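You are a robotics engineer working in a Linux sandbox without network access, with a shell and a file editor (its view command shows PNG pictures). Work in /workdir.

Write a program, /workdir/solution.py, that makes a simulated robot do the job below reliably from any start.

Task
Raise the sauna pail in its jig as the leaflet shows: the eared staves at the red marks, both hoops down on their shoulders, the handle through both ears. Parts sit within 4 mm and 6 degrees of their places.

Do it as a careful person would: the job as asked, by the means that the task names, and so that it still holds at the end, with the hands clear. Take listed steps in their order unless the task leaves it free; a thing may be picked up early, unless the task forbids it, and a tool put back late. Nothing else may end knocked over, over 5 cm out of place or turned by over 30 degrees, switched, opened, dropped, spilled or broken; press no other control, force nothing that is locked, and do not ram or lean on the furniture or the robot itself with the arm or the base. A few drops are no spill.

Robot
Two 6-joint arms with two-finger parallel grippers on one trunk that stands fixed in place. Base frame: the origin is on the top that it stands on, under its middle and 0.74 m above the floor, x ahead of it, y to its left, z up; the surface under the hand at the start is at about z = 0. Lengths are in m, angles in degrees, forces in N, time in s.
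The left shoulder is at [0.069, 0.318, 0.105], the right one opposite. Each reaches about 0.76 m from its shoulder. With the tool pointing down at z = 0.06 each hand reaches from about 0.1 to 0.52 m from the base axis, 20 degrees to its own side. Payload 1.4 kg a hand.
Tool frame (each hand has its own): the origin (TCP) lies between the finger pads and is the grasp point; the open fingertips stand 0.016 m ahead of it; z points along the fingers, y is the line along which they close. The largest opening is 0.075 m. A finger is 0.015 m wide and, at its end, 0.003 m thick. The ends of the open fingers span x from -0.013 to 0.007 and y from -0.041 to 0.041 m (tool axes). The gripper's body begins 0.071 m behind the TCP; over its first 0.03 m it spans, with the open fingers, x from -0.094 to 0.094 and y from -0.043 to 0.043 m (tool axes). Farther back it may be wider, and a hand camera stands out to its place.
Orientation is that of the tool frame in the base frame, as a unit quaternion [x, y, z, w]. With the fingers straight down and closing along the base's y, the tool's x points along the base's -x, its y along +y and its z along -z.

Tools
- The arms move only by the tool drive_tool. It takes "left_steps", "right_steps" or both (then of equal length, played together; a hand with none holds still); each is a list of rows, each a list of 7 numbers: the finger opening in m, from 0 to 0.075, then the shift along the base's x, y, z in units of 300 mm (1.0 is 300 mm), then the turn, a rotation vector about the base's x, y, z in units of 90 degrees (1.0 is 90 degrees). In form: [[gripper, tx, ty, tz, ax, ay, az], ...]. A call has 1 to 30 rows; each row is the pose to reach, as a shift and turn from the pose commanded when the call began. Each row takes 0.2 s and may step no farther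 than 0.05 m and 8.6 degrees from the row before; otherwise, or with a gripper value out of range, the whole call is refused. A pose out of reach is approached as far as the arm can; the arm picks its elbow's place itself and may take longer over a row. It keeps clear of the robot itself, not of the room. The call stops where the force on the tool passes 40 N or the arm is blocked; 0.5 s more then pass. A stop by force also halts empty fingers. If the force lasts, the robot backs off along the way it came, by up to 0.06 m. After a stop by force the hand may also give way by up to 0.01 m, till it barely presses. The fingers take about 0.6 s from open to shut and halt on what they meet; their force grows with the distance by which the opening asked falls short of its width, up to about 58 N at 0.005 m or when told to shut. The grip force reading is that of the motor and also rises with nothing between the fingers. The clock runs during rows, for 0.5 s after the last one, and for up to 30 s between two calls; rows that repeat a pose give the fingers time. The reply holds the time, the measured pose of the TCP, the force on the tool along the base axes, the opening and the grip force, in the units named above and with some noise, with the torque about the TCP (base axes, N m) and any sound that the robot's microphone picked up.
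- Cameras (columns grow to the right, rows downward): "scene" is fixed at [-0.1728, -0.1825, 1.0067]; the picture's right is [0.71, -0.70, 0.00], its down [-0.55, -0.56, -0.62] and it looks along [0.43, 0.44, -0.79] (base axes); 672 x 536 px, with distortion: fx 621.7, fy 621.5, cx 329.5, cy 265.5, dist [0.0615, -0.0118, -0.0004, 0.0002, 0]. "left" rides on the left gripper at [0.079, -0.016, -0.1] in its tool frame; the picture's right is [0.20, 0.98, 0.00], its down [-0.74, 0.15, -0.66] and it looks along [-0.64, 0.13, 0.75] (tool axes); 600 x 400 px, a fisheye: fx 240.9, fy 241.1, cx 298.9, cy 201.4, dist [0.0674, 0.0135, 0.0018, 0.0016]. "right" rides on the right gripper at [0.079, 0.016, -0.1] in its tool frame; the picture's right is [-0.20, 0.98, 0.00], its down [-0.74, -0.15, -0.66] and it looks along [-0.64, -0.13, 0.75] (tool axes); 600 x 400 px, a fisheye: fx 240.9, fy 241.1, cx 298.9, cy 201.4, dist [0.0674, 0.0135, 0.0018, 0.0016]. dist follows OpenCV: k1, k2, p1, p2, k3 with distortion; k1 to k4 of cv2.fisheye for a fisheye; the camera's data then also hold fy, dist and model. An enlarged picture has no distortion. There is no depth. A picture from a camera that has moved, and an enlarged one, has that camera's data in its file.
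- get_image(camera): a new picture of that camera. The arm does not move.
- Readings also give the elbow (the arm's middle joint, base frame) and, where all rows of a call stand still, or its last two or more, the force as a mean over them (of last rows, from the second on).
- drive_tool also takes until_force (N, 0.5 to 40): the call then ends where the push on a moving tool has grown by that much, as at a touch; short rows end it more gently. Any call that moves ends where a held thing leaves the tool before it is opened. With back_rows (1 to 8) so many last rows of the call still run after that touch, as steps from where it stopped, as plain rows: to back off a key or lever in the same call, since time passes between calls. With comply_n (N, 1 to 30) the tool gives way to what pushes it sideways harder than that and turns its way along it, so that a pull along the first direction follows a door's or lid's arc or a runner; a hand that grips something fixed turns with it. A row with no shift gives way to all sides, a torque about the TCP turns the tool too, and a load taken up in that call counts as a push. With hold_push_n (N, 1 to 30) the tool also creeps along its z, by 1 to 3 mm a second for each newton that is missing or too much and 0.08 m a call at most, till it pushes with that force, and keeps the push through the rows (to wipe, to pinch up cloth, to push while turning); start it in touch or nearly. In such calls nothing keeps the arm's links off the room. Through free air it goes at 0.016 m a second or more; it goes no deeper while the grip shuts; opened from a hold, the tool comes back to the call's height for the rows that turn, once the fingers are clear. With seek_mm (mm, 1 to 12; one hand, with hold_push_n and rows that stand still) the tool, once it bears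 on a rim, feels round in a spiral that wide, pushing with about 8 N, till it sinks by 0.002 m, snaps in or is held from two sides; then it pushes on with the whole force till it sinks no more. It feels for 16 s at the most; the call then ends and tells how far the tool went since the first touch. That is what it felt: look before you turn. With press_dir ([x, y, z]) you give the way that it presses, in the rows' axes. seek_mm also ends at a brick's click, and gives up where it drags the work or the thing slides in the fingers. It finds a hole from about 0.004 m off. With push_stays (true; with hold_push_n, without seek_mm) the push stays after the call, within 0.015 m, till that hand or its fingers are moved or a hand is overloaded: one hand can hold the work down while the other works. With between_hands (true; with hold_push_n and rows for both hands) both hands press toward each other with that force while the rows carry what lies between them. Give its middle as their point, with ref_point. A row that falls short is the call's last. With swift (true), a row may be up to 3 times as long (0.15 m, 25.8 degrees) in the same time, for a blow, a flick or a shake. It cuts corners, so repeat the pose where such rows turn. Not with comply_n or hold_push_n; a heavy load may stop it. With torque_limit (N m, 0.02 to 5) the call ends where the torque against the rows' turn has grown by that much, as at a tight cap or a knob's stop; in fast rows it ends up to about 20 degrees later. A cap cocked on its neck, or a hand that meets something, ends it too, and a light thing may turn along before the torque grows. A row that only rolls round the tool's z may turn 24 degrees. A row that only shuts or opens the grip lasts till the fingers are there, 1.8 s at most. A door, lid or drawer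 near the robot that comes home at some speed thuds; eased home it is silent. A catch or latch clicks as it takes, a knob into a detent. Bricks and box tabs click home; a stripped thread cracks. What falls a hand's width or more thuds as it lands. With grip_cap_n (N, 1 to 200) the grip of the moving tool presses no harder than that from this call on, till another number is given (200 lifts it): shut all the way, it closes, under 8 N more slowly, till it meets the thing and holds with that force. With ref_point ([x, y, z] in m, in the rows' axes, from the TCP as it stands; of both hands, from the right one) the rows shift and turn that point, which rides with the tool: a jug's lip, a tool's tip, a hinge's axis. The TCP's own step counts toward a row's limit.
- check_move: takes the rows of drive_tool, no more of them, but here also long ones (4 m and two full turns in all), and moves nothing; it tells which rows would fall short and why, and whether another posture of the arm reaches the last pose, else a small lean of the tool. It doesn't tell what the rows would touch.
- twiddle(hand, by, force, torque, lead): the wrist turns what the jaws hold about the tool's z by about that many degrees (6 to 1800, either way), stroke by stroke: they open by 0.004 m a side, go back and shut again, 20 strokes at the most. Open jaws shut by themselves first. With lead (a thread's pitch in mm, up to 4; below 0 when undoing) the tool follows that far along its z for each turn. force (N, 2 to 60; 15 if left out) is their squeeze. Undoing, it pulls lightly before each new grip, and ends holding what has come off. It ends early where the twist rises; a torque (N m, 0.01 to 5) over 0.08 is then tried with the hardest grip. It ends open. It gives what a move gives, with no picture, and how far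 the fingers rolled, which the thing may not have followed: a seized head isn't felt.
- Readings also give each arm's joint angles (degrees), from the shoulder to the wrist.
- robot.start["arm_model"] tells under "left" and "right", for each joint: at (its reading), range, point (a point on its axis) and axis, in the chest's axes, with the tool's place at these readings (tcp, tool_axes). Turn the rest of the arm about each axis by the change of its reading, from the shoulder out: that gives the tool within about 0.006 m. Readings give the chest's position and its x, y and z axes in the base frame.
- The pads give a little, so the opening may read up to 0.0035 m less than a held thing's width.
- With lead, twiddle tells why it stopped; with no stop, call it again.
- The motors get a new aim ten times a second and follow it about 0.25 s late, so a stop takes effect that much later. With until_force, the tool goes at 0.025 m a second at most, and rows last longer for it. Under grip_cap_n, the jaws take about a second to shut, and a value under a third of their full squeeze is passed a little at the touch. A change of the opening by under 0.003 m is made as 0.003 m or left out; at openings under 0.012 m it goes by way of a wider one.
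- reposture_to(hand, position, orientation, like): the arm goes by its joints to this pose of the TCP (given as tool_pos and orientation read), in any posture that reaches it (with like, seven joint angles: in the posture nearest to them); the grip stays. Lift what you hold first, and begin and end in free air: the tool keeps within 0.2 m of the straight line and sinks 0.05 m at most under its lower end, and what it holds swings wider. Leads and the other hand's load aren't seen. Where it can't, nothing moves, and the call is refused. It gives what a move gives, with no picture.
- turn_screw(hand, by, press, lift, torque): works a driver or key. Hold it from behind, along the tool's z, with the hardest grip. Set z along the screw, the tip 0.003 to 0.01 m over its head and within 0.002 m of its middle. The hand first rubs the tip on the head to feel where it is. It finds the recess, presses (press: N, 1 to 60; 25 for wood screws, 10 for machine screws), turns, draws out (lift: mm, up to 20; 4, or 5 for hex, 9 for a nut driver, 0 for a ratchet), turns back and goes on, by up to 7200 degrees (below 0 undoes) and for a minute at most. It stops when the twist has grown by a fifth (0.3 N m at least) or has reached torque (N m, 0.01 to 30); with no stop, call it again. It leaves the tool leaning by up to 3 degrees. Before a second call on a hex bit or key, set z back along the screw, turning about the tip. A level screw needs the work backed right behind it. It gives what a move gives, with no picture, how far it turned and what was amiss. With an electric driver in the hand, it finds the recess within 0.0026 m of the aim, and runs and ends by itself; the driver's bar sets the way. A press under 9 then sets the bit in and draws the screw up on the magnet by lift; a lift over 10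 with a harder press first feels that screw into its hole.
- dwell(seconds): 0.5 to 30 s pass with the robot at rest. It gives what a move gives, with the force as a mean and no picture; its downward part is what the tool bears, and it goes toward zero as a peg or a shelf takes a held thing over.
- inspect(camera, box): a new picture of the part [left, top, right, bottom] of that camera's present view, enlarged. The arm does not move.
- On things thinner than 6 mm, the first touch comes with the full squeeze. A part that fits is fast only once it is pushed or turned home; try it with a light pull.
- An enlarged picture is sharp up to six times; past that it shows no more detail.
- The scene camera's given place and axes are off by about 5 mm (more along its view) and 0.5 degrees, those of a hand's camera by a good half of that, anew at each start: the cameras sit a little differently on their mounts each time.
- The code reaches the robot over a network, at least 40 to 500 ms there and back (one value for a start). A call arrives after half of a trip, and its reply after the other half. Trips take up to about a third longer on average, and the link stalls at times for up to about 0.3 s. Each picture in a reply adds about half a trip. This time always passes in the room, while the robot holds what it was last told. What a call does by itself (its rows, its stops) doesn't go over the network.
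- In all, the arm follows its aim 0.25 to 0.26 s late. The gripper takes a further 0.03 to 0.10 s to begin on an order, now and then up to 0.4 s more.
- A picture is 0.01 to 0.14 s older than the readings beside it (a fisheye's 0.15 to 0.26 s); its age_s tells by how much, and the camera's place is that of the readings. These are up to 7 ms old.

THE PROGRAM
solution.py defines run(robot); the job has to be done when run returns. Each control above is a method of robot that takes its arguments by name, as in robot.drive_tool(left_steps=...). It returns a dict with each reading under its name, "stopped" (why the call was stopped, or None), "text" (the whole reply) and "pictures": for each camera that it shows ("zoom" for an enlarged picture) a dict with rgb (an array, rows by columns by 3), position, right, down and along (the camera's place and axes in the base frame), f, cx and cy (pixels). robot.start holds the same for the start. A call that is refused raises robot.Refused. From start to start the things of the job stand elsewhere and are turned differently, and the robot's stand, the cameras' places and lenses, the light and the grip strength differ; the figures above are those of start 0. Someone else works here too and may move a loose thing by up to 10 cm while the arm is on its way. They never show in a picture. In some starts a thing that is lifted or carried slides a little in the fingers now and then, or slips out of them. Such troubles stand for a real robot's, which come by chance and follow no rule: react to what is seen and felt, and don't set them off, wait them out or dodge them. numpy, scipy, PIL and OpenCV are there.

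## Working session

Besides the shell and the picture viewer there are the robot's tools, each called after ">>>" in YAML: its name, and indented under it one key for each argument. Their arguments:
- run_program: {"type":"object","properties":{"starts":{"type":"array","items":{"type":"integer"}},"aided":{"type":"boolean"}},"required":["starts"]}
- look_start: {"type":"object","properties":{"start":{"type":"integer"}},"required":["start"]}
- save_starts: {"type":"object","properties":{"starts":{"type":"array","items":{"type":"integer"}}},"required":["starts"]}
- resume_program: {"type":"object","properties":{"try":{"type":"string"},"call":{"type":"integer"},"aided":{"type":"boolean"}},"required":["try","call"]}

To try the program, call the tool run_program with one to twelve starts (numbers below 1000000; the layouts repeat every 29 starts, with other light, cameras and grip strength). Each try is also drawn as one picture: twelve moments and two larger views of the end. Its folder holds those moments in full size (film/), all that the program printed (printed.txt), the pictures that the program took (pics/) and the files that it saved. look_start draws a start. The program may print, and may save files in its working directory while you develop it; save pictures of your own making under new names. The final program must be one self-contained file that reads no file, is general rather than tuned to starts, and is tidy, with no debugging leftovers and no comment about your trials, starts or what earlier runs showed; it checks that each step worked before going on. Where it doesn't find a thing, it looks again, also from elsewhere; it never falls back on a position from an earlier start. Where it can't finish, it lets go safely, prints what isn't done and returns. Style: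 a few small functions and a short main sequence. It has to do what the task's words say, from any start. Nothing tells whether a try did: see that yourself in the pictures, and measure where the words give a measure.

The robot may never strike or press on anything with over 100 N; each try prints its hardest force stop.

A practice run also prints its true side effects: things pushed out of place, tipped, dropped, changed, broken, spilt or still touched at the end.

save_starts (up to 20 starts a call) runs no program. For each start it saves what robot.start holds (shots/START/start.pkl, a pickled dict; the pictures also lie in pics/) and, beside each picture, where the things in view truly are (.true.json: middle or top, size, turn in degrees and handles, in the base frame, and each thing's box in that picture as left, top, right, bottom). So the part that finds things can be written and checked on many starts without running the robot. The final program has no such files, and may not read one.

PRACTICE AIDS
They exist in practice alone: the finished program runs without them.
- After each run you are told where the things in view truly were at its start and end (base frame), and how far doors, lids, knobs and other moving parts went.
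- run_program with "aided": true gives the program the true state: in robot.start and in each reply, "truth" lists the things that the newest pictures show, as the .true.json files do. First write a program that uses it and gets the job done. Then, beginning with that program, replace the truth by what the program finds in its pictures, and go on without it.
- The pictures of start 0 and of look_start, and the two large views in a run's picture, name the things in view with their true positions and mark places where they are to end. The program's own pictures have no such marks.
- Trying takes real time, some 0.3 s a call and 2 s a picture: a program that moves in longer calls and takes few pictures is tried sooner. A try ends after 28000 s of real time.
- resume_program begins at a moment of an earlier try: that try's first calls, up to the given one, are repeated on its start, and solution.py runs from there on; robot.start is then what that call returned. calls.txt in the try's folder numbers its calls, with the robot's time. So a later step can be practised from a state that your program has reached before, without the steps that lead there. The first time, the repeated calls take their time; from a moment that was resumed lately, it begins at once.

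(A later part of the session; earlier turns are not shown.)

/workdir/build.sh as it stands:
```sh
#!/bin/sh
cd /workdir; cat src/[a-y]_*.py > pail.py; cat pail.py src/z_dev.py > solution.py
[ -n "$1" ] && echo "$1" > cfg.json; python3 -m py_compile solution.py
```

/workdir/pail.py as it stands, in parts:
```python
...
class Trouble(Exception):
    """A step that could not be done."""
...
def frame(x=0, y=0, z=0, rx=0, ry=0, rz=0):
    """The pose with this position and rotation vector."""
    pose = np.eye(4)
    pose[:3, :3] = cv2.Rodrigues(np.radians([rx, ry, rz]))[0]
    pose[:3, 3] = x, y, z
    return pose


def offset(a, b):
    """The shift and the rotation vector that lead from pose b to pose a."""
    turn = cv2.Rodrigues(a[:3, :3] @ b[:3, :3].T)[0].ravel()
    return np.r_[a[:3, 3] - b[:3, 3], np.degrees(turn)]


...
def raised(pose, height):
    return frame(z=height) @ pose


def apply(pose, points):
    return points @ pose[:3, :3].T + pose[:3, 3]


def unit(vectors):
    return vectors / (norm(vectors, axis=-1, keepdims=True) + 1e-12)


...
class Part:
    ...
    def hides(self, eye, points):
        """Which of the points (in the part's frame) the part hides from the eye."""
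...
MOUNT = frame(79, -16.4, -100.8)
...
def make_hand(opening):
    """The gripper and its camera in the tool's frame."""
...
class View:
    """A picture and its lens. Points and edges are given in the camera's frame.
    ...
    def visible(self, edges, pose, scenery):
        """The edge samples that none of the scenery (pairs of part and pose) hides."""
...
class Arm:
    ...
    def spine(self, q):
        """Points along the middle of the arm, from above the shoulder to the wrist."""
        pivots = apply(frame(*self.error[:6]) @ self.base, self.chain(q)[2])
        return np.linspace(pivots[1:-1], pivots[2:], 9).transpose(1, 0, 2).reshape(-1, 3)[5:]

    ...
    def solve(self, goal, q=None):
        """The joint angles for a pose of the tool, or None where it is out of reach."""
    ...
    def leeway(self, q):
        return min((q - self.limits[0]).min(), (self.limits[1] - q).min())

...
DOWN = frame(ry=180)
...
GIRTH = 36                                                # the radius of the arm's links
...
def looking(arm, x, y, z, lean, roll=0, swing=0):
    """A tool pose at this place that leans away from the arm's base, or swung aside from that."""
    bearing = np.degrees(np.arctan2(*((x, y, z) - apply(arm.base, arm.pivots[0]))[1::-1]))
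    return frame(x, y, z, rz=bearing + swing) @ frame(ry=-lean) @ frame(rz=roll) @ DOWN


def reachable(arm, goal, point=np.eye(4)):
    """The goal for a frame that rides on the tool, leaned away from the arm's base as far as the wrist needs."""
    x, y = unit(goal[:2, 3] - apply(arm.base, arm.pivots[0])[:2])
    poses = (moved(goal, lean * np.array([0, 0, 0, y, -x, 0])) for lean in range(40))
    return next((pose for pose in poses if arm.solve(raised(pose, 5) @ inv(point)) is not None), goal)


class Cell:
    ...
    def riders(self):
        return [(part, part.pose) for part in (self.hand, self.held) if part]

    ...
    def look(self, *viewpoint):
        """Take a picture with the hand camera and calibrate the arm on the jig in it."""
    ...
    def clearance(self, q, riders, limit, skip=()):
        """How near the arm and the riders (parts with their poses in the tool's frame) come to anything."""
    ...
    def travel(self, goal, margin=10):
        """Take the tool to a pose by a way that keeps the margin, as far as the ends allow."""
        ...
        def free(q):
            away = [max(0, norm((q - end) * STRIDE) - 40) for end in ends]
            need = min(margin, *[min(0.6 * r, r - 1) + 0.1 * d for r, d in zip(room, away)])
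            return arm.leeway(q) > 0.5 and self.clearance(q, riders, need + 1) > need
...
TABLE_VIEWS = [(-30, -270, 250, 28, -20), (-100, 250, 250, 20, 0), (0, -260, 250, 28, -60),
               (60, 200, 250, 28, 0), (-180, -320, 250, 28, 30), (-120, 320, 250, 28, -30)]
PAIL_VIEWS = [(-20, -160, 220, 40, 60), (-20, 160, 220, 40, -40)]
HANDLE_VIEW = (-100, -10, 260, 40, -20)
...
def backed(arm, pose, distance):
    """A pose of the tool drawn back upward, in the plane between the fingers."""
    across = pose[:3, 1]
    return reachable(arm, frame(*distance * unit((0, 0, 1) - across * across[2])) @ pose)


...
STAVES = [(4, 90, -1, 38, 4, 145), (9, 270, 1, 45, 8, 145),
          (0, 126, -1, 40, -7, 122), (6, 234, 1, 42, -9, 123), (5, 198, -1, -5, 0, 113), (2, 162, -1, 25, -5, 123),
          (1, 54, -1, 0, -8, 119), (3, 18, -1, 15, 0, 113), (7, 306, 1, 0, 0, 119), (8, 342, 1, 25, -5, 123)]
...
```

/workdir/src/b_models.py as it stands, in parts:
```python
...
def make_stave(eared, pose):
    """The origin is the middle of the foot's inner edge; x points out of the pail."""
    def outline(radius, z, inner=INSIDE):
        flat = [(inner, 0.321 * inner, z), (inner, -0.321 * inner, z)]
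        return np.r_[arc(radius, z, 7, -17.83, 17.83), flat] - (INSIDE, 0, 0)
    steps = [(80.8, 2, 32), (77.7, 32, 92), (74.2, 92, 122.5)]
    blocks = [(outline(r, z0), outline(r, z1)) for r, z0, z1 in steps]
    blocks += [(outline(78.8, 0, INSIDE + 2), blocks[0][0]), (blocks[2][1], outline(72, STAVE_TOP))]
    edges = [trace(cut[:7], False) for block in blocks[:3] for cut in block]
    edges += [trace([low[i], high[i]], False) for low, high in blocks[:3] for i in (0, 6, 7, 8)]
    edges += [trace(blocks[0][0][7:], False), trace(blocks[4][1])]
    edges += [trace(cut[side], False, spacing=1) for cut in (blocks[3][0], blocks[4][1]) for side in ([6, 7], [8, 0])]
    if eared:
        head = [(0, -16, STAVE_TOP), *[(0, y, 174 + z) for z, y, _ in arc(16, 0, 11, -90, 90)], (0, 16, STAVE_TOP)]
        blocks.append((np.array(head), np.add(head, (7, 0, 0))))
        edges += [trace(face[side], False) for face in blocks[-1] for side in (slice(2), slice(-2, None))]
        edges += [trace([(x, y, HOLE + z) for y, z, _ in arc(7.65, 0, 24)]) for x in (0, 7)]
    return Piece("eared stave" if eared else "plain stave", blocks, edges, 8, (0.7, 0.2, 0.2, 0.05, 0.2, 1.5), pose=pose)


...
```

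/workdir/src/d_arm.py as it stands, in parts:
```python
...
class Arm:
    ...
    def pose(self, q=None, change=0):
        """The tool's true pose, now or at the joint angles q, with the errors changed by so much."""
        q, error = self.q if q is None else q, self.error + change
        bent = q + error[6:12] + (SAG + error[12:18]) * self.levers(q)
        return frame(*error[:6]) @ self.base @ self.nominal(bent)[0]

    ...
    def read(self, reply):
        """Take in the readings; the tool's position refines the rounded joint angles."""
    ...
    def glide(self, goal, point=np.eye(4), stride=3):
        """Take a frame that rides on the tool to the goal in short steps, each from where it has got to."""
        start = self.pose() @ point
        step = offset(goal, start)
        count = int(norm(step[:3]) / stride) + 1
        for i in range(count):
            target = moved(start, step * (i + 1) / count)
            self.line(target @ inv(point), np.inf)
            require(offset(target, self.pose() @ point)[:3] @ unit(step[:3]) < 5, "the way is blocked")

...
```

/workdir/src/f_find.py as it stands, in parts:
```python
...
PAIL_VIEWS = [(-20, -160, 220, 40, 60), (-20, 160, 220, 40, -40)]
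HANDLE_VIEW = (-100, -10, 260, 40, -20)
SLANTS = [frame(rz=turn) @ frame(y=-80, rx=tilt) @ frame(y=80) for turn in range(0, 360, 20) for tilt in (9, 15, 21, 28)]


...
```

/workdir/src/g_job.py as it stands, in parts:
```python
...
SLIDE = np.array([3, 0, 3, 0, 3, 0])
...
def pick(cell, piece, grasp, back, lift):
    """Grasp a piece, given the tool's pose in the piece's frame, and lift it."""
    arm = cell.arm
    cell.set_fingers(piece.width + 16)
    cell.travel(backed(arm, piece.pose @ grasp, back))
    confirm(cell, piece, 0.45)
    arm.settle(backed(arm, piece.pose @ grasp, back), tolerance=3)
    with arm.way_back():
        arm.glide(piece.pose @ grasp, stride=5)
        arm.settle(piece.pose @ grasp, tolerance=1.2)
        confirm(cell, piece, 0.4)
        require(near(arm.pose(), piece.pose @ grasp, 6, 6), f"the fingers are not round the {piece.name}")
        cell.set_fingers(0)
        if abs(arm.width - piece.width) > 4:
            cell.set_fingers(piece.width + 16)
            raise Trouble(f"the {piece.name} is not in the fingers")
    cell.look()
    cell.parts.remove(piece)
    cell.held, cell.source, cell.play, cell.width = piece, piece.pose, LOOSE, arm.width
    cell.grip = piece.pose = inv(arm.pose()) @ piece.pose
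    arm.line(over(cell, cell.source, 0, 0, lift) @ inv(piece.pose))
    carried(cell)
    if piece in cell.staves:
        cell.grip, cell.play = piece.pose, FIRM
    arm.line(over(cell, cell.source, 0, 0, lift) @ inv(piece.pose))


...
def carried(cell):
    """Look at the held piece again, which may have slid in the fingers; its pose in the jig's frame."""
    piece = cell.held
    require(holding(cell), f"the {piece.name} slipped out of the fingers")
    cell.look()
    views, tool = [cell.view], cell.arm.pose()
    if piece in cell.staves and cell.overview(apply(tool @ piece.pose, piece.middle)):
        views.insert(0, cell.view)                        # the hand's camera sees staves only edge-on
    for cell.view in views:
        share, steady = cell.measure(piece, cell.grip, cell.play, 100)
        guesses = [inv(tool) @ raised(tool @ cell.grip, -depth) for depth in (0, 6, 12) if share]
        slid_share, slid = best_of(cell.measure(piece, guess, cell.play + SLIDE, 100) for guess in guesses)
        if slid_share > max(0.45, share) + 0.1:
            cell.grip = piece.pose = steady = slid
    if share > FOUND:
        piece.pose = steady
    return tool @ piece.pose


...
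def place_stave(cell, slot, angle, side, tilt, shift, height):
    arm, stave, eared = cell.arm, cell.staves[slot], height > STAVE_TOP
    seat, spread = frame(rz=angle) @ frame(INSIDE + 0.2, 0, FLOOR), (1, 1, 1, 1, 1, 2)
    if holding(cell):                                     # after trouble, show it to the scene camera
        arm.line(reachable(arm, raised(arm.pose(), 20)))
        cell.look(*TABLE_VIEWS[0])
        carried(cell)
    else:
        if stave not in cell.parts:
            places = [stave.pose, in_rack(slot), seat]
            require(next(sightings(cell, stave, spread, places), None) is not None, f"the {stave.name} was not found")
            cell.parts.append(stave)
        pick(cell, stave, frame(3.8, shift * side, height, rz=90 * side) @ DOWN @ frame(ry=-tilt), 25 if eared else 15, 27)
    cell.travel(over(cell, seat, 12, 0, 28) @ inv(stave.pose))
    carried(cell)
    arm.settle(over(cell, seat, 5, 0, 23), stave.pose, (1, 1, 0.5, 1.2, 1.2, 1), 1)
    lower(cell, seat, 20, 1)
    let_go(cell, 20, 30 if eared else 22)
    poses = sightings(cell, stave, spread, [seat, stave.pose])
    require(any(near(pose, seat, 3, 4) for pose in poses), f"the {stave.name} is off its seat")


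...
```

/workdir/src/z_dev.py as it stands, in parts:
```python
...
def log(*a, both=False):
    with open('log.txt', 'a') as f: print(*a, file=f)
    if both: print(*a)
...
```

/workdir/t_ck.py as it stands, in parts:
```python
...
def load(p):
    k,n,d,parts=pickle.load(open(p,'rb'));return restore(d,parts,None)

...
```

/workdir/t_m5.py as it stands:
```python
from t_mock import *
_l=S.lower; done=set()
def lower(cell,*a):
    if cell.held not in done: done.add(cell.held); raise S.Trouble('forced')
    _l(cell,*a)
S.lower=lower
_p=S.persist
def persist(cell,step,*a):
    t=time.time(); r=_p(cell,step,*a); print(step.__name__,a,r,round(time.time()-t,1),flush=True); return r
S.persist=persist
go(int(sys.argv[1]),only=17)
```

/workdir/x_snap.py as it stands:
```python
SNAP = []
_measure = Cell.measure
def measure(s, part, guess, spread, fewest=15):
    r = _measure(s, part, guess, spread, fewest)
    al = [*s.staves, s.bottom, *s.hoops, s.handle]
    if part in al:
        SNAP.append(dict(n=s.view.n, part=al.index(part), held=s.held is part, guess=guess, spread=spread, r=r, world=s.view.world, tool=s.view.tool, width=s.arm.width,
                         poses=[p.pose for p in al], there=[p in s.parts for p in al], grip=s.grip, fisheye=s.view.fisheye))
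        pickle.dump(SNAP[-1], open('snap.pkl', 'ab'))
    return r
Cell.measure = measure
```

View /workdir/v/a.png

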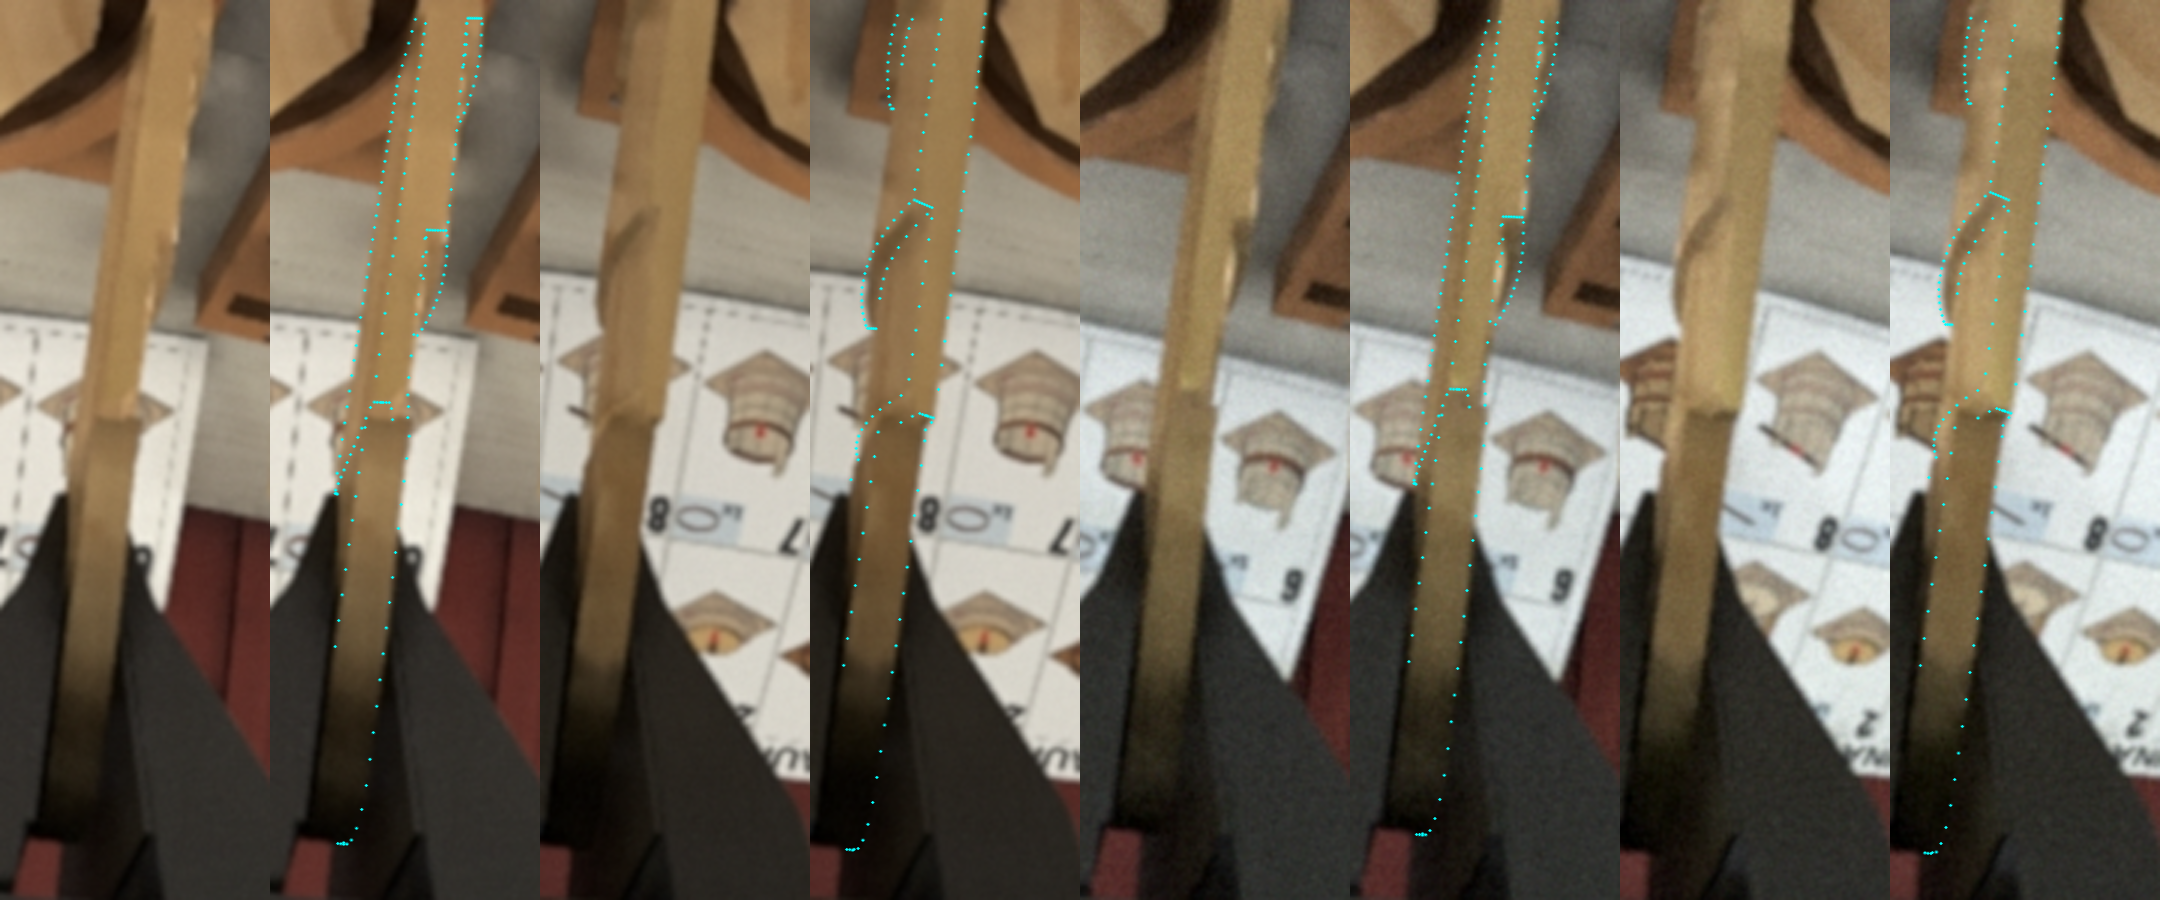

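```bash
cd /workdir; python3 - <<'E'
import re
def sub(f,a,b):
    s=open(f).read(); assert s.count(a)==1,(f,a,s.count(a)); open(f,'w').write(s.replace(a,b))
sub('src/b_models.py','(0.7, 0.2, 0.2, 0.05, 0.2, 1.5), pose=pose)','(1.1, 0.3, 0.3, 0.05, 0.2, 0.6), pose=pose)')
sub('src/d_arm.py','@ unit(step[:3]) < 5, "the way is blocked")','@ unit(step[:3]) < stride + 2, "the way is blocked")')
sub('src/g_job.py','''    cell.grip = piece.pose = inv(arm.pose()) @ piece.pose
''','''    cell.grip = piece.pose = inv(arm.pose()) @ piece.pose
    if piece in cell.staves:                              # the pads hold a stave in their own plane
        cell.grip = piece.pose = frame(*offset(cell.grip @ grasp, np.eye(4)) * (SLIDE > 0)) @ inv(grasp)
''')
E
cat t_sl.py; grep -n -B3 -A12 "free way" runs/037_start56/log.txt | head -5; grep -n "Trouble\|free way" runs/037_start56/printed.txt; sed -n 1,60p runs/037_start56/log.txt | cut -c1-140
```

```text
from t_snap import *
def setup(run,c,e,P):
    al=[*c.staves,c.bottom,*c.hoops,c.handle]
    for p,pose,there in zip(al,e['poses'],e['there']):
        p.pose=pose
        if there and p not in c.parts: c.parts.append(p)
        if not there and p in c.parts: c.parts.remove(p)
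    c.held=al[e['part']] if e['held'] else None; c.hand=make_hand(round(e['width'],1))
    c.view=view_of(P[e['n']]); c.view.world,c.view.tool=e['world'],e['tool']; return al[e['part']]
if __name__=='__main__':
  out=[]
  for s in map(int,sys.argv[1:]):
    run=f'031_start{s}'; P=pics(run); c=load(f'runs/{run}/ck02.pkl'); seen={}; base={}
    for e in snaps(run):
        if e['held'] and e['part']<10 and e['fisheye'] and e['r'][0]>0:
            seen[e['part']]=seen.get(e['part'],0)+1
            if seen[e['part']]>3: continue
            p=setup(run,c,e,P); tool=inv(e['world'])@e['tool']
            if seen[e['part']]==1: base[e['part']]=e['r'][1]; first=e['grip']; continue
            g=base[e['part']]
            st=c.measure(p,g,(.4,.3,.4,.5,.15,.4),100)
            sl=[c.measure(p,inv(tool)@raised(tool@g,-d),(3,.3,3,.5,3,.4),100) for d in (0,6,12)]
            b=best_of(sl); o=lambda m:offset(m@inv(g),np.eye(4))
            print(s,e['n'],[q[1] for q in STAVES if q[0]==e['part']][0],'steady %.2f'%st[0],'slid %.2f'%b[0],o(b[1]),'| run',o(e['r'][1]),flush=True)
1:Trouble: no free way was found
== 0 finding the jig: call 0, 0s
   [1] jig 0.70 n1318 [ 2.52 -1.99 -0.17 -0.17 -0.17 -0.32]
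   [1] jig 0.31 n1319 [-12.85  -6.52  -0.52  -0.19  -0.17  -0.55]
   [1] jig 0.32 n1322 [ 4.48  7.9   0.37  0.13 -0.07 -4.49]
   [1] leaflet 0.93 n366 [-2.65 -0.15  0.31  0.27  0.98  1.17]
   [1] leaflet 0.66 n366 [-6.14 -7.5   0.12 -0.43  0.61  1.  ]
   [1] leaflet 0.65 n366 [ 0.51 -3.97  0.9   0.1   0.38 -1.95]
== 1 looking round: call 1, 11s
   [2] jig 0.83 n415 [ 8.79  4.9  -8.4   0.22 -0.97 -1.52]
   [2] hand 0.87 n52 [-4.87  0.41  0.17  0.24 -0.16 -0.13]
   route 37 rows 1.8s
   [5] jig 0.81 n715 [ 2.28  0.68  2.69  0.95 -0.7   0.44]
   [5] hand 1.00 n52 [-0.04 -0.02  0.23 -0.04 -0.02  0.01]
   route 18 rows 0.1s
   [7] jig 0.81 n599 [-0.09 -0.67 -0.01 -0.03  0.02  0.1 ]
   [7] hand 0.96 n52 [ 0.01 -0.02  0.03  0.   -0.01 -0.02]
   route 34 rows 0.6s
   [10] jig 0.86 n674 [ 0.12  0.05 -0.22 -0.2   0.14 -0.01]
   [10] hand 1.00 n52 [-0.01 -0.02  0.08  0.   -0.01 -0.01]
   route 42 rows 0.3s
   [13] jig 0.92 n37 [-1.32 -1.77 -0.57  0.05 -0.01 -0.05]
   [13] bottom 0.34 n133 [-2.37 12.73  0.63 -0.11  0.05 -3.36]
   [13] bottom 0.00 n0 [0. 0. 0. 0. 0. 0.]
   [13] bottom 0.00 n28 [0. 0. 0. 0. 0. 0.]
   [13] broad hoop 0.34 n291 [ 0.63 -0.24 -2.53  0.23  0.25 -0.  ]
   [13] broad hoop 0.37 n348 [-3.18 10.89  0.06  0.1   0.02 -0.  ]
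   [13] broad hoop 0.00 n51 [0. 0. 0. 0. 0. 0.]
   [13] narrow hoop 0.75 n300 [-1.46  3.22 -1.13  0.15  0.07  0.  ]
   [13] narrow hoop 0.00 n60 [0. 0. 0. 0. 0. 0.]
   [13] narrow hoop 0.00 n0 [0. 0. 0. 0. 0. 0.]
   [13] handle 0.78 n262 [-1.68 -0.18 -0.38 -0.02  0.   -0.03]
   [13] handle 0.60 n241 [-1.44 -1.05 -0.58  0.03 -0.   -0.09]
   [13] handle 0.45 n221 [ 1.33 -1.06 -0.44 -0.05  0.   -0.41]
   route 50 rows 0.2s
   [16] jig 0.00 n11 [0. 0. 0. 0. 0. 0.]
   [16] jig 0.00 n11 [0. 0. 0. 0. 0. 0.]
   [16] bottom 0.79 n182 [ 0.99  1.44 -1.02 -0.05 -0.01 -1.24]
   [16] bottom 0.43 n155 [-9.61 -0.92  0.94 -0.06  0.06 -0.14]
   [16] bottom 0.36 n154 [  0.25 -17.34  -0.14   0.07  -0.07  -3.64]
   [16] broad hoop 0.72 n383 [-0.85 -1.42 -1.42 -0.2  -0.06 -0.  ]
   [16] broad hoop 0.31 n386 [ 3.93 16.6   0.39 -0.04 -0.05  0.  ]
   [16] broad hoop 0.23 n365 [-3.34  3.74 -0.43  0.07  0.07 -0.  ]
== 2 the bottom: call 16, 91s
   route 27 rows 0.1s
   [19] bottom 0.82 n105 [-2.38  1.54 -0.85 -0.   -0.14  0.2 ]
   [19] bottom 0.81 n105 [ 0.02 -0.01 -0.07  0.04 -0.07 -0.09]
   settle 2.74 in 1
   settle 0.18 in 4
   [34] bottom 0.71 n150 [ 0.62 -0.23  0.55  0.02 -0.3  -0.09]
   [34] bottom 0.72 n150 [ 0.03  0.01 -0.   -0.   -0.05  0.01]
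   near True [ 0.52  0.3   0.14 -0.09  0.31 -0.1 ] 6 6
   width 20.7
   [38] bottom 0.68 n149 [-0.5   0.13 -0.07  0.17 -0.04  0.36]
   [38] bottom 0.70 n149 [-0.58  0.06 -0.05  0.09 -0.02  0.31]
   [38] bottom 0.70 n149 [-4.33  0.   -4.68  0.1  -0.04  0.32]
   [38] bottom 0.69 n149 [-8.11 -0.07 -9.34  0.09 -0.04  0.31]
   route 62 rows 2.4s
   [43] jig 0.91 n498 [-0.73 -0.99 -0.44 -0.1   0.04 -0.14]
   [43] bottom 0.70 n149 [-0.43 -0.03 -0.2   0.01 -0.05  0.36]
   [43] bottom 0.70 n149 [-0.48 -0.06 -0.12  0.11 -0.13  0.5 ]
```

```bash
cd /workdir; grep -E "^==|route" runs/037_start56/log.txt | head -40; grep -n dwell runs/037_start56/calls.txt; grep -h route runs/03[67]_*/log.txt | awk '{t=$4+0; if (t>3) print}' | sort -k4 -n | tail -20
```

```text
== 0 finding the jig: call 0, 0s
== 1 looking round: call 1, 11s
   route 37 rows 1.8s
   route 18 rows 0.1s
   route 34 rows 0.6s
   route 42 rows 0.3s
   route 50 rows 0.2s
== 2 the bottom: call 16, 91s
   route 27 rows 0.1s
   route 62 rows 2.4s
== 3 the stave at 90 degrees: call 58, 214s
   route 54 rows 1.4s
   route 44 rows 0.8s
== 4 the stave at 270 degrees: call 105, 444s
   route 41 rows 1.6s
   route 47 rows 1.2s
== 5 the stave at 126 degrees: call 148, 608s
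   route 38 rows 2.7s
   route 17 rows 0.9s
== 6 the stave at 234 degrees: call 185, 724s
   route 37 rows 1.3s
   route 22 rows 0.8s
== 7 the stave at 198 degrees: call 219, 816s
   route 45 rows 2.0s
   route 25 rows 3.0s
== 8 the stave at 162 degrees: call 257, 926s
   route 51 rows 1.3s
   route 41 rows 1.3s
== 9 the stave at 54 degrees: call 293, 1044s
   route 33 rows 1.4s
   route 24 rows 0.5s
== 10 the stave at 18 degrees: call 327, 1137s
   route 26 rows 0.8s
   route 33 rows 2.2s
== 11 the stave at 306 degrees: call 364, 1239s
   route 22 rows 1.0s
   route 24 rows 1.5s
== 12 the stave at 342 degrees: call 396, 1343s
   route 25 rows 1.1s
   route 37 rows 1.7s
60:60 151.7 s dwell
   route 49 rows 3.5s
   route 53 rows 3.5s
   route 49 rows 3.6s
   route 56 rows 3.8s
   route 57 rows 3.8s
   route 41 rows 3.9s
   route 57 rows 4.3s
   route 57 rows 4.5s
   route 54 rows 4.6s
   route 53 rows 5.2s
   route 54 rows 5.2s
   route 52 rows 5.4s
   route 54 rows 5.7s
   route 52 rows 6.5s
   route 52 rows 6.9s
   route 52 rows 7.2s
   route 53 rows 8.3s
   route 41 rows 9.0s
   route 47 rows 9.9s
   route 54 rows 10.1s
```

```bash
cd /workdir; ./build.sh; cat t_ck.py; cat > t_rt.py <<'E'
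from t_ck import *
import time
c=load('runs/037_start56/ck03.pkl'); arm=c.arm
sv=pickle.load(open('runs/037_start56/servo.pkl','rb'))
print('q',arm.q,'leeway',arm.leeway(arm.q), arm.limits)
st=c.staves[4]; slot,angle,side,tilt,shift,height=STAVES[0]
grasp=frame(3.8, shift * side, height, rz=90 * side) @ DOWN @ frame(ry=-tilt)
c.hand=make_hand(24.0)
goal=backed(arm,st.pose@grasp,25); q1=arm.solve(goal); print('goal',q1,arm.leeway(q1),[c.clearance(q,c.riders(),10) for q in (arm.q,q1)])
arm.follow=lambda p:None
_r=S._route
def route(a,b,free):
    n=[0]
    def f(q): n[0]+=1; return free(q)
    t=time.time()
    try: r=_r(a,b,f); print('ok',len(r),n[0],round(time.time()-t,1))
    except S.Trouble: print('fail',n[0],round(time.time()-t,1))
S.route=route
for k in range(12): c.travel(goal)
E
python3 t_rt.py
```

```text
import sys,pickle
import solution as S
from solution import *
def load(p):
    k,n,d,parts=pickle.load(open(p,'rb'));return restore(d,parts,None)

import types
S.REC=types.SimpleNamespace(n=0); S.CFG.update(keep=0,overlay=0)
q [-26.85 -21.38 129.31  49.87  55.97 -51.15] leeway 38.134844321553615 [[-148.  -88.   25.  -88.    2. -118.]
 [ 173.  118.  175.   88.  178.  118.]]
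goal [-22.69  29.49  57.62  77.17 124.8   63.58] 10.828117173546843 [np.float64(10.0), np.float64(8.199390542809935)]
ok 54 1085 2.5
ok 54 1032 2.4
ok 56 2985 7.2
ok 57 1925 5.2
ok 55 3481 8.3
ok 57 8401 22.4
ok 56 2405 6.6
ok 57 1399 3.2
ok 58 1422 3.3
ok 58 1473 3.6
ok 57 1489 3.2
ok 61 1690 4.3
```

```bash
cd /workdir; ls shots | tr '\n' ' '; cat > t_sh2.py <<'E'
from t_ck import *
import glob,itertools
eyes=[]
for f in sorted(glob.glob('runs/03[1567]_*/ck02.pkl')):
    try: c=load(f)
    except Exception as e: continue
    eyes.append(inv(c.scene.world)[:3,3])
for f in glob.glob('shots/*/start.pkl'):
    eyes.append(np.array(pickle.load(open(f,'rb'))['pictures']['scene']['position'])*1000-(300,350,0))
eyes=np.unique(np.round(np.array(eyes)/20)*20,axis=0); print(len(eyes),eyes.min(0),eyes.max(0)); print(np.sort(np.degrees(np.arctan2(-eyes[:,1],-eyes[:,0])).round()))
c=load('runs/037_start56/ck04.pkl'); arm=c.arm; c.hand=make_hand(6.2)
def table(plan,cands):
    slot,angle,side,tilt,shift,height=plan; st=c.staves[slot]
    grasp=frame(3.8, shift * side, height, rz=90 * side) @ DOWN @ frame(ry=-tilt); g=inv(grasp)
    pts=apply(g,st.wire[::5]); T=[]
    for v in cands:
        tool=reachable(arm,looking(arm,*v)); q=arm.solve(tool)
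        if q is None or c.clearance(q,[(c.hand,np.eye(4)),(st,g)],20,[st])<20: T.append(np.zeros(len(eyes))); continue
        P=apply(tool,pts); sp=arm.spine(q); row=[]
        for eye in eyes:
            rays=unit(eye-P)
            ok=(norm(np.cross(sp[:,None]-P,rays),axis=2).min(0)>1.3*GIRTH)&~c.hand.hides(apply(inv(tool),eye),pts)
            row.append(ok.mean()*abs(rays[0]@tool[:3,1]))
        T.append(row)
    return np.array(T)
cands=[*TABLE_VIEWS,*PAIL_VIEWS,HANDLE_VIEW]
for plan in STAVES[:2]+STAVES[4:5]:
    T=table(plan,cands); print(plan)
    for v,r in zip(cands,T): print('  ',v,np.percentile(r,[0,10,50,90]))
cands=[(x,y,z,lean,roll) for x in (-100,-20,60) for y in (-260,-180,-100,0,100,180,260) for z in (260,) for lean in (25,45) for roll in range(-90,91,30)]
T=np.minimum(table(STAVES[0],cands),table(STAVES[1],cands))
for i in np.argsort(-np.percentile(T,10,axis=1))[:12]: print(cands[i],np.percentile(T[i],[0,10,50,90]))
E
python3 t_sh2.py
```

```text
0 10 11 12 14 15 16 18 2 20 21 22 23 24 25 26 28 3 30 33 42 5 6 7 8 9 56 [ -740. -1280.   720.] [-240.  220. 1540.]
[-40. -27. -27. -23. -20. -17. -15. -14. -11. -10.  -8.  -7.  -4.  -4.  -0.  -0.  -0.  -0.   4.   5.  16.  16.  18.  20.  24.  31.  33.  33.  36.  44.  46.  48.  49.  49.  51.  52.  53.  53.  54.  54.  57.  57.  57.
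  58.  59.  59.  60.  60.  62.  63.  64.  66.  66.  67.  70.  71.]
(4, 90, -1, 38, 4, 145)
   (-30, -270, 250, 28, -20) [0. 0. 0. 0.]
   (-100, 250, 250, 20, 0) [0.   0.   0.   0.06]
   (0, -260, 250, 28, -60) [0. 0. 0. 0.]
   (60, 200, 250, 28, 0) [0. 0. 0. 0.]
   (-180, -320, 250, 28, 30) [0.   0.   0.13 0.62]
   (-120, 320, 250, 28, -30) [0.   0.   0.03 0.12]
   (-20, -160, 220, 40, 60) [0. 0. 0. 0.]
   (-20, 160, 220, 40, -40) [0. 0. 0. 0.]
   (-100, -10, 260, 40, -20) [0.   0.   0.1  0.48]
(9, 270, 1, 45, 8, 145)
   (-30, -270, 250, 28, -20) [0. 0. 0. 0.]
   (-100, 250, 250, 20, 0) [0.   0.   0.   0.06]
   (0, -260, 250, 28, -60) [0. 0. 0. 0.]
   (60, 200, 250, 28, 0) [0. 0. 0. 0.]
   (-180, -320, 250, 28, 30) [0.   0.   0.16 0.62]
   (-120, 320, 250, 28, -30) [0.   0.   0.03 0.13]
   (-20, -160, 220, 40, 60) [0. 0. 0. 0.]
   (-20, 160, 220, 40, -40) [0. 0. 0. 0.]
   (-100, -10, 260, 40, -20) [0.   0.   0.07 0.5 ]
(5, 198, -1, -5, 0, 113)
   (-30, -270, 250, 28, -20) [0.   0.   0.   0.45]
   (-100, 250, 250, 20, 0) [0.   0.   0.   0.03]
   (0, -260, 250, 28, -60) [0.   0.   0.01 0.09]
   (60, 200, 250, 28, 0) [0.   0.   0.01 0.29]
   (-180, -320, 250, 28, 30) [0.   0.   0.06 0.68]
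   (-120, 320, 250, 28, -30) [0.   0.   0.   0.04]
   (-20, -160, 220, 40, 60) [0. 0. 0. 0.]
   (-20, 160, 220, 40, -40) [0. 0. 0. 0.]
   (-100, -10, 260, 40, -20) [0.   0.   0.13 0.48]
(-100, -180, 260, 45, -90) [0.29 0.32 0.4  0.52]
(-100, -180, 260, 45, 90) [0.19 0.3  0.43 0.57]
(-100, -100, 260, 45, 90) [0.18 0.28 0.39 0.49]
(-100, -260, 260, 45, -90) [0.22 0.27 0.42 0.57]
(-100, -260, 260, 45, 90) [0.16 0.25 0.46 0.63]
(-20, -260, 260, 45, -90) [0.21 0.24 0.33 0.45]
(-20, -180, 260, 45, 90) [0.16 0.24 0.35 0.47]
(-20, -180, 260, 45, -90) [0.14 0.23 0.31 0.43]
(-20, -260, 260, 45, 90) [0.12 0.22 0.38 0.51]
(-100, -100, 260, 45, -90) [0.1  0.21 0.38 0.46]
(-100, -100, 260, 25, 90) [0.14 0.19 0.3  0.42]
(60, -260, 260, 45, -90) [0.1  0.18 0.25 0.35]
```

```bash
cd /workdir; cat > t_sh3.py <<'E'
exec(open('t_sh2.py').read().split("c=load('runs/037_start56/ck04")[0])
C=[load(f'runs/037_start56/ck{k+3:02d}.pkl') for k in range(10)]
pic=pickle.load(open('shots/0/start.pkl','rb'))['pictures']['left']
def table(k,cands):
    c=C[k]; arm=c.arm; c.hand=make_hand(6.2)
    slot,angle,side,tilt,shift,height=STAVES[k]; st=c.staves[slot]
    grasp=frame(3.8, shift * side, height, rz=90 * side) @ DOWN @ frame(ry=-tilt); g=inv(grasp)
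    pts=apply(g,st.wire[::5]); T=[]; J=[]; R=[]
    V=View(pic)
    for v in cands:
        tool=reachable(arm,looking(arm,*v)); q=arm.solve(tool)
        room=q is not None and c.clearance(q,[(c.hand,np.eye(4)),(st,g)],40,[st]); R.append(room)
        if room<25: T.append(np.zeros(len(eyes))); J.append(0); continue
        P=apply(tool,pts); sp=arm.spine(q); row=[]
        for eye in eyes:
            rays=unit(eye-P)
            ok=(norm(np.cross(sp[:,None]-P,rays),axis=2).min(0)>1.3*GIRTH)&~c.hand.hides(apply(inv(tool),eye),pts)
            row.append(ok.mean()*abs(rays[0]@tool[:3,1]))
        T.append(row)
        W=inv(tool@MOUNT); J.append(len(V.visible(c.jig.edges,W,[(p,W@p.pose) for p in c.parts if p is not st]+[(c.hand,inv(MOUNT))])))
    return np.array(T),np.array(J),np.array(R)
cands=[(x,y,z,lean,roll) for x in (-140,-100,-50) for y in (-220,-160,-100) for z in (260,) for lean in (40,50) for roll in (-100,-80,80,100)]
A=[table(k,cands) for k in range(10)]
T=np.array([a[0] for a in A]); J=np.array([a[1] for a in A]); R=np.array([a[2] for a in A])
sc=np.percentile(T.min(0),10,axis=1)
for i in np.argsort(-sc)[:14]: print(cands[i],'eared',np.percentile(T[:2,i],[0,10,50,90]),'plain',np.percentile(T[2:,i],[0,10,50,90]),'jig',J[:,i].min(),J[:2,i].min(),'room',R[:,i].min().round())
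E
python3 t_sh3.py
```

```text
56 [ -740. -1280.   720.] [-240.  220. 1540.]
[-40. -27. -27. -23. -20. -17. -15. -14. -11. -10.  -8.  -7.  -4.  -4.  -0.  -0.  -0.  -0.   4.   5.  16.  16.  18.  20.  24.  31.  33.  33.  36.  44.  46.  48.  49.  49.  51.  52.  53.  53.  54.  54.  57.  57.  57.
  58.  59.  59.  60.  60.  62.  63.  64.  66.  66.  67.  70.  71.]
(-100, -160, 260, 50, -100) eared [0.34 0.39 0.5  0.61] plain [0.33 0.41 0.54 0.68] jig 220 220 room 40.0
(-140, -220, 260, 50, -100) eared [0.3  0.38 0.57 0.71] plain [0.28 0.4  0.61 0.79] jig 70 70 room 40.0
(-140, -160, 260, 50, -80) eared [0.27 0.37 0.44 0.55] plain [0.31 0.4  0.49 0.61] jig 55 55 room 26.0
(-140, -160, 260, 50, 80) eared [0.26 0.39 0.58 0.73] plain [0.25 0.38 0.61 0.77] jig 791 806 room 40.0
(-100, -220, 260, 50, -100) eared [0.29 0.36 0.53 0.65] plain [0.28 0.38 0.58 0.73] jig 102 102 room 40.0
(-140, -220, 260, 50, -80) eared [0.32 0.36 0.46 0.57] plain [0.29 0.38 0.51 0.65] jig 7 7 room 39.0
(-50, -160, 260, 50, -100) eared [0.31 0.36 0.44 0.56] plain [0.31 0.38 0.48 0.61] jig 340 340 room 40.0
(-140, -220, 260, 50, 100) eared [0.3  0.38 0.51 0.65] plain [0.26 0.37 0.52 0.67] jig 411 422 room 40.0
(-100, -220, 260, 50, 100) eared [0.3  0.37 0.47 0.59] plain [0.26 0.35 0.46 0.61] jig 438 454 room 40.0
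(-100, -160, 260, 50, 80) eared [0.25 0.36 0.53 0.66] plain [0.25 0.36 0.54 0.7 ] jig 760 813 room 40.0
(-50, -220, 260, 50, -100) eared [0.28 0.34 0.46 0.58] plain [0.26 0.35 0.51 0.65] jig 148 148 room 40.0
(-100, -160, 260, 50, 100) eared [0.24 0.35 0.45 0.55] plain [0.22 0.34 0.45 0.57] jig 487 499 room 40.0
(-140, -220, 260, 50, 80) eared [0.2  0.35 0.56 0.79] plain [0.19 0.34 0.61 0.83] jig 732 765 room 40.0
(-100, -220, 260, 50, -80) eared [0.26 0.33 0.41 0.53] plain [0.3  0.36 0.46 0.59] jig 32 32 room 39.0
```

```bash
cd /workdir; python3 - <<'E'
def sub(f,a,b):
    s=open(f).read(); assert s.count(a)==1,(f,a,s.count(a)); open(f,'w').write(s.replace(a,b))
sub('src/g_job.py','''[inv(tool) @ raised(tool @ cell.grip, -depth) for depth in (0, 6, 12) if share]''','''[cell.grip @ frame(z=-depth) for depth in range(0, 25, 6) if share]''')
sub('src/g_job.py','''        cell.look(*TABLE_VIEWS[0])
        carried(cell)''','''        cell.look(*SHOWING)
        carried(cell)''')
sub('src/f_find.py','''HANDLE_VIEW = (-100, -10, 260, 40, -20)
''','''HANDLE_VIEW = (-100, -10, 260, 40, -20)
SHOWING = (-140, -160, 260, 50, 80)                       # turns a held stave's face to the scene camera
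''')
E
./build.sh; (python3 t_m5.py 0 2>&1 | tail -32) 
```

```text
calibrate_arm () True 2.1
  bottom at [115. 298.] lean 20.0 room -0.12
place_bottom () True 7.3
Trouble: forced
place_stave (4, 90, -1, 38, 4, 145) True 9.4
Trouble: forced
place_stave (9, 270, 1, 45, 8, 145) True 7.6
Trouble: forced
place_stave (0, 126, -1, 40, -7, 122) True 5.2
Trouble: forced
place_stave (6, 234, 1, 42, -9, 123) True 3.1
Trouble: forced
place_stave (5, 198, -1, -5, 0, 113) True 6.3
Trouble: forced
place_stave (2, 162, -1, 25, -5, 123) True 7.2
Trouble: forced
place_stave (1, 54, -1, 0, -8, 119) True 6.0
Trouble: forced
place_stave (3, 18, -1, 15, 0, 113) True 6.9
Trouble: forced
place_stave (7, 306, 1, 0, 0, 119) True 7.0
Trouble: forced
place_stave (8, 342, 1, 25, -5, 123) True 7.7
Trouble: forced
place_hoop (0, 99.5) True 7.9
seat_hoop (0, 44) True 1.5
Trouble: forced
place_hoop (1, 134) True 3.5
seat_hoop (1, 104) True 1.4
start 0 calls 772 rows 3122 time 90
```

```bash
cd /workdir; cat x_snap.py > x_show.py; cat >> x_show.py <<'E'
_lower = lower; DONE = {}
def lower(cell, *a):
    p = cell.held
    if p in cell.staves and p not in DONE:
        DONE[p] = p.pose; k = len(DONE)
        cell.grip = p.pose = frame(ry=(5, -4, 3)[k % 3]) @ p.pose @ frame(z=(14, 22, 8)[k % 3])
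        raise Trouble('forced')
    if p in DONE: log('   after showing', p.name, offset(inv(DONE[p]) @ p.pose, np.eye(4)), both=True)
    _lower(cell, *a)
E
./build.sh '{"keep":0,"extra":"/workdir/x_show.py","stop":6}'
```

```text
(no output)
```

>>> run_program:
  starts: [66,67,68,69]

```text
start 66: the simulator could not run this start; take another

start 67: the simulator could not run this start; take another

start 68: the program ran to its end; ended at 454 s after 235 calls; force stops 0; side effects: none; picture: runs/039_start68/film.png
truly, at the start (base frame, m): pail bottom middle [0.575, 0.64, 0.025], turned -85.0 degrees; plain stave middle [0.226, 0.52, 0.069], turned -90.0 degrees; plain stave middle [0.278, 0.52, 0.069], turned -90.0 degrees; plain stave middle [0.33, 0.52, 0.069], turned -90.0 degrees; plain stave middle [0.382, 0.52, 0.069], turned -90.0 degrees; eared stave middle [0.434, 0.52, 0.1], turned -90.0 degrees; plain stave middle [0.226, 0.18, 0.069], turned -90.0 degrees; plain stave middle [0.278, 0.18, 0.069], turned -90.0 degrees; plain stave middle [0.33, 0.18, 0.069], turned -90.0 degrees; plain stave middle [0.382, 0.18, 0.069], turned -90.0 degrees; eared stave middle [0.434, 0.18, 0.1], turned -90.0 degrees; broad hoop middle [0.265, 0.672, 0.011], turned -87.0 degrees; narrow hoop middle [0.231, 0.0, 0.007], turned -75.0 degrees; pail handle middle [0.44, 0.025, 0.027], turned -90.0 degrees; new leather middle [0.3, -0.365, 0.008], turned -90.0 degrees; new leather middle [0.25, -0.44, 0.008], turned -90.0 degrees
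truly, at the end (base frame, m): pail bottom middle [0.3, 0.35, 0.047], turned -126.0 degrees; plain stave middle [0.256, 0.409, 0.075], turned -144.0 degrees; plain stave middle [0.278, 0.52, 0.069], turned -90.0 degrees; plain stave middle [0.33, 0.52, 0.069], turned -90.0 degrees; plain stave middle [0.382, 0.52, 0.069], turned -90.0 degrees; eared stave middle [0.3, 0.424, 0.106], turned -180.0 degrees; plain stave middle [0.226, 0.18, 0.069], turned -90.0 degrees; plain stave middle [0.278, 0.18, 0.069], turned -90.0 degrees; plain stave middle [0.33, 0.18, 0.069], turned -90.0 degrees; plain stave middle [0.382, 0.18, 0.069], turned -90.0 degrees; eared stave middle [0.299, 0.276, 0.106], turned 0.0 degrees; broad hoop middle [0.265, 0.672, 0.011], turned -87.0 degrees; narrow hoop middle [0.231, 0.0, 0.007], turned -75.0 degrees; pail handle middle [0.44, 0.025, 0.027], turned -90.0 degrees; new leather middle [0.3, -0.365, 0.008], turned -90.0 degrees; new leather middle [0.25, -0.44, 0.008], turned -90.0 degrees
   !! 41 stopped in row 9 (left hand): the held thing left the tool; the commanded pose is now the measured one []
   TROUBLE at call 41: the arm was stopped: stopped in row 9 (left hand): the held thing left the tool; the commanded pose is now the measured one
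Trouble: the arm was stopped: stopped in row 9 (left hand): the held thing left the tool; the commanded pose is now the measured one
Trouble: forced
   SLID at call 117 eared stave [15.02  0.03 18.22 -0.2   3.43  0.14]
   after showing eared stave [ 0.1  -0.3  -1.54 -0.55 -0.07  0.07]
Trouble: forced
   SLID at call 165 eared stave [ 8.23  0.08  9.36  0.03 -7.48  0.16]
   after showing eared stave [-0.09 11.59 -4.47  4.48  0.11 -0.23]
Trouble: forced
   SLID at call 214 plain stave [ 8.79 -0.34 10.98  0.08 -4.85 -0.08]
   after showing plain stave [-0.22 -0.08 -0.07  0.13  0.13 -0.04]
== end: call 235, 954s cpu 106 0:0 1:1 2:16 3:84 4:135 5:186

start 69: the simulator could not run this start; take another
```

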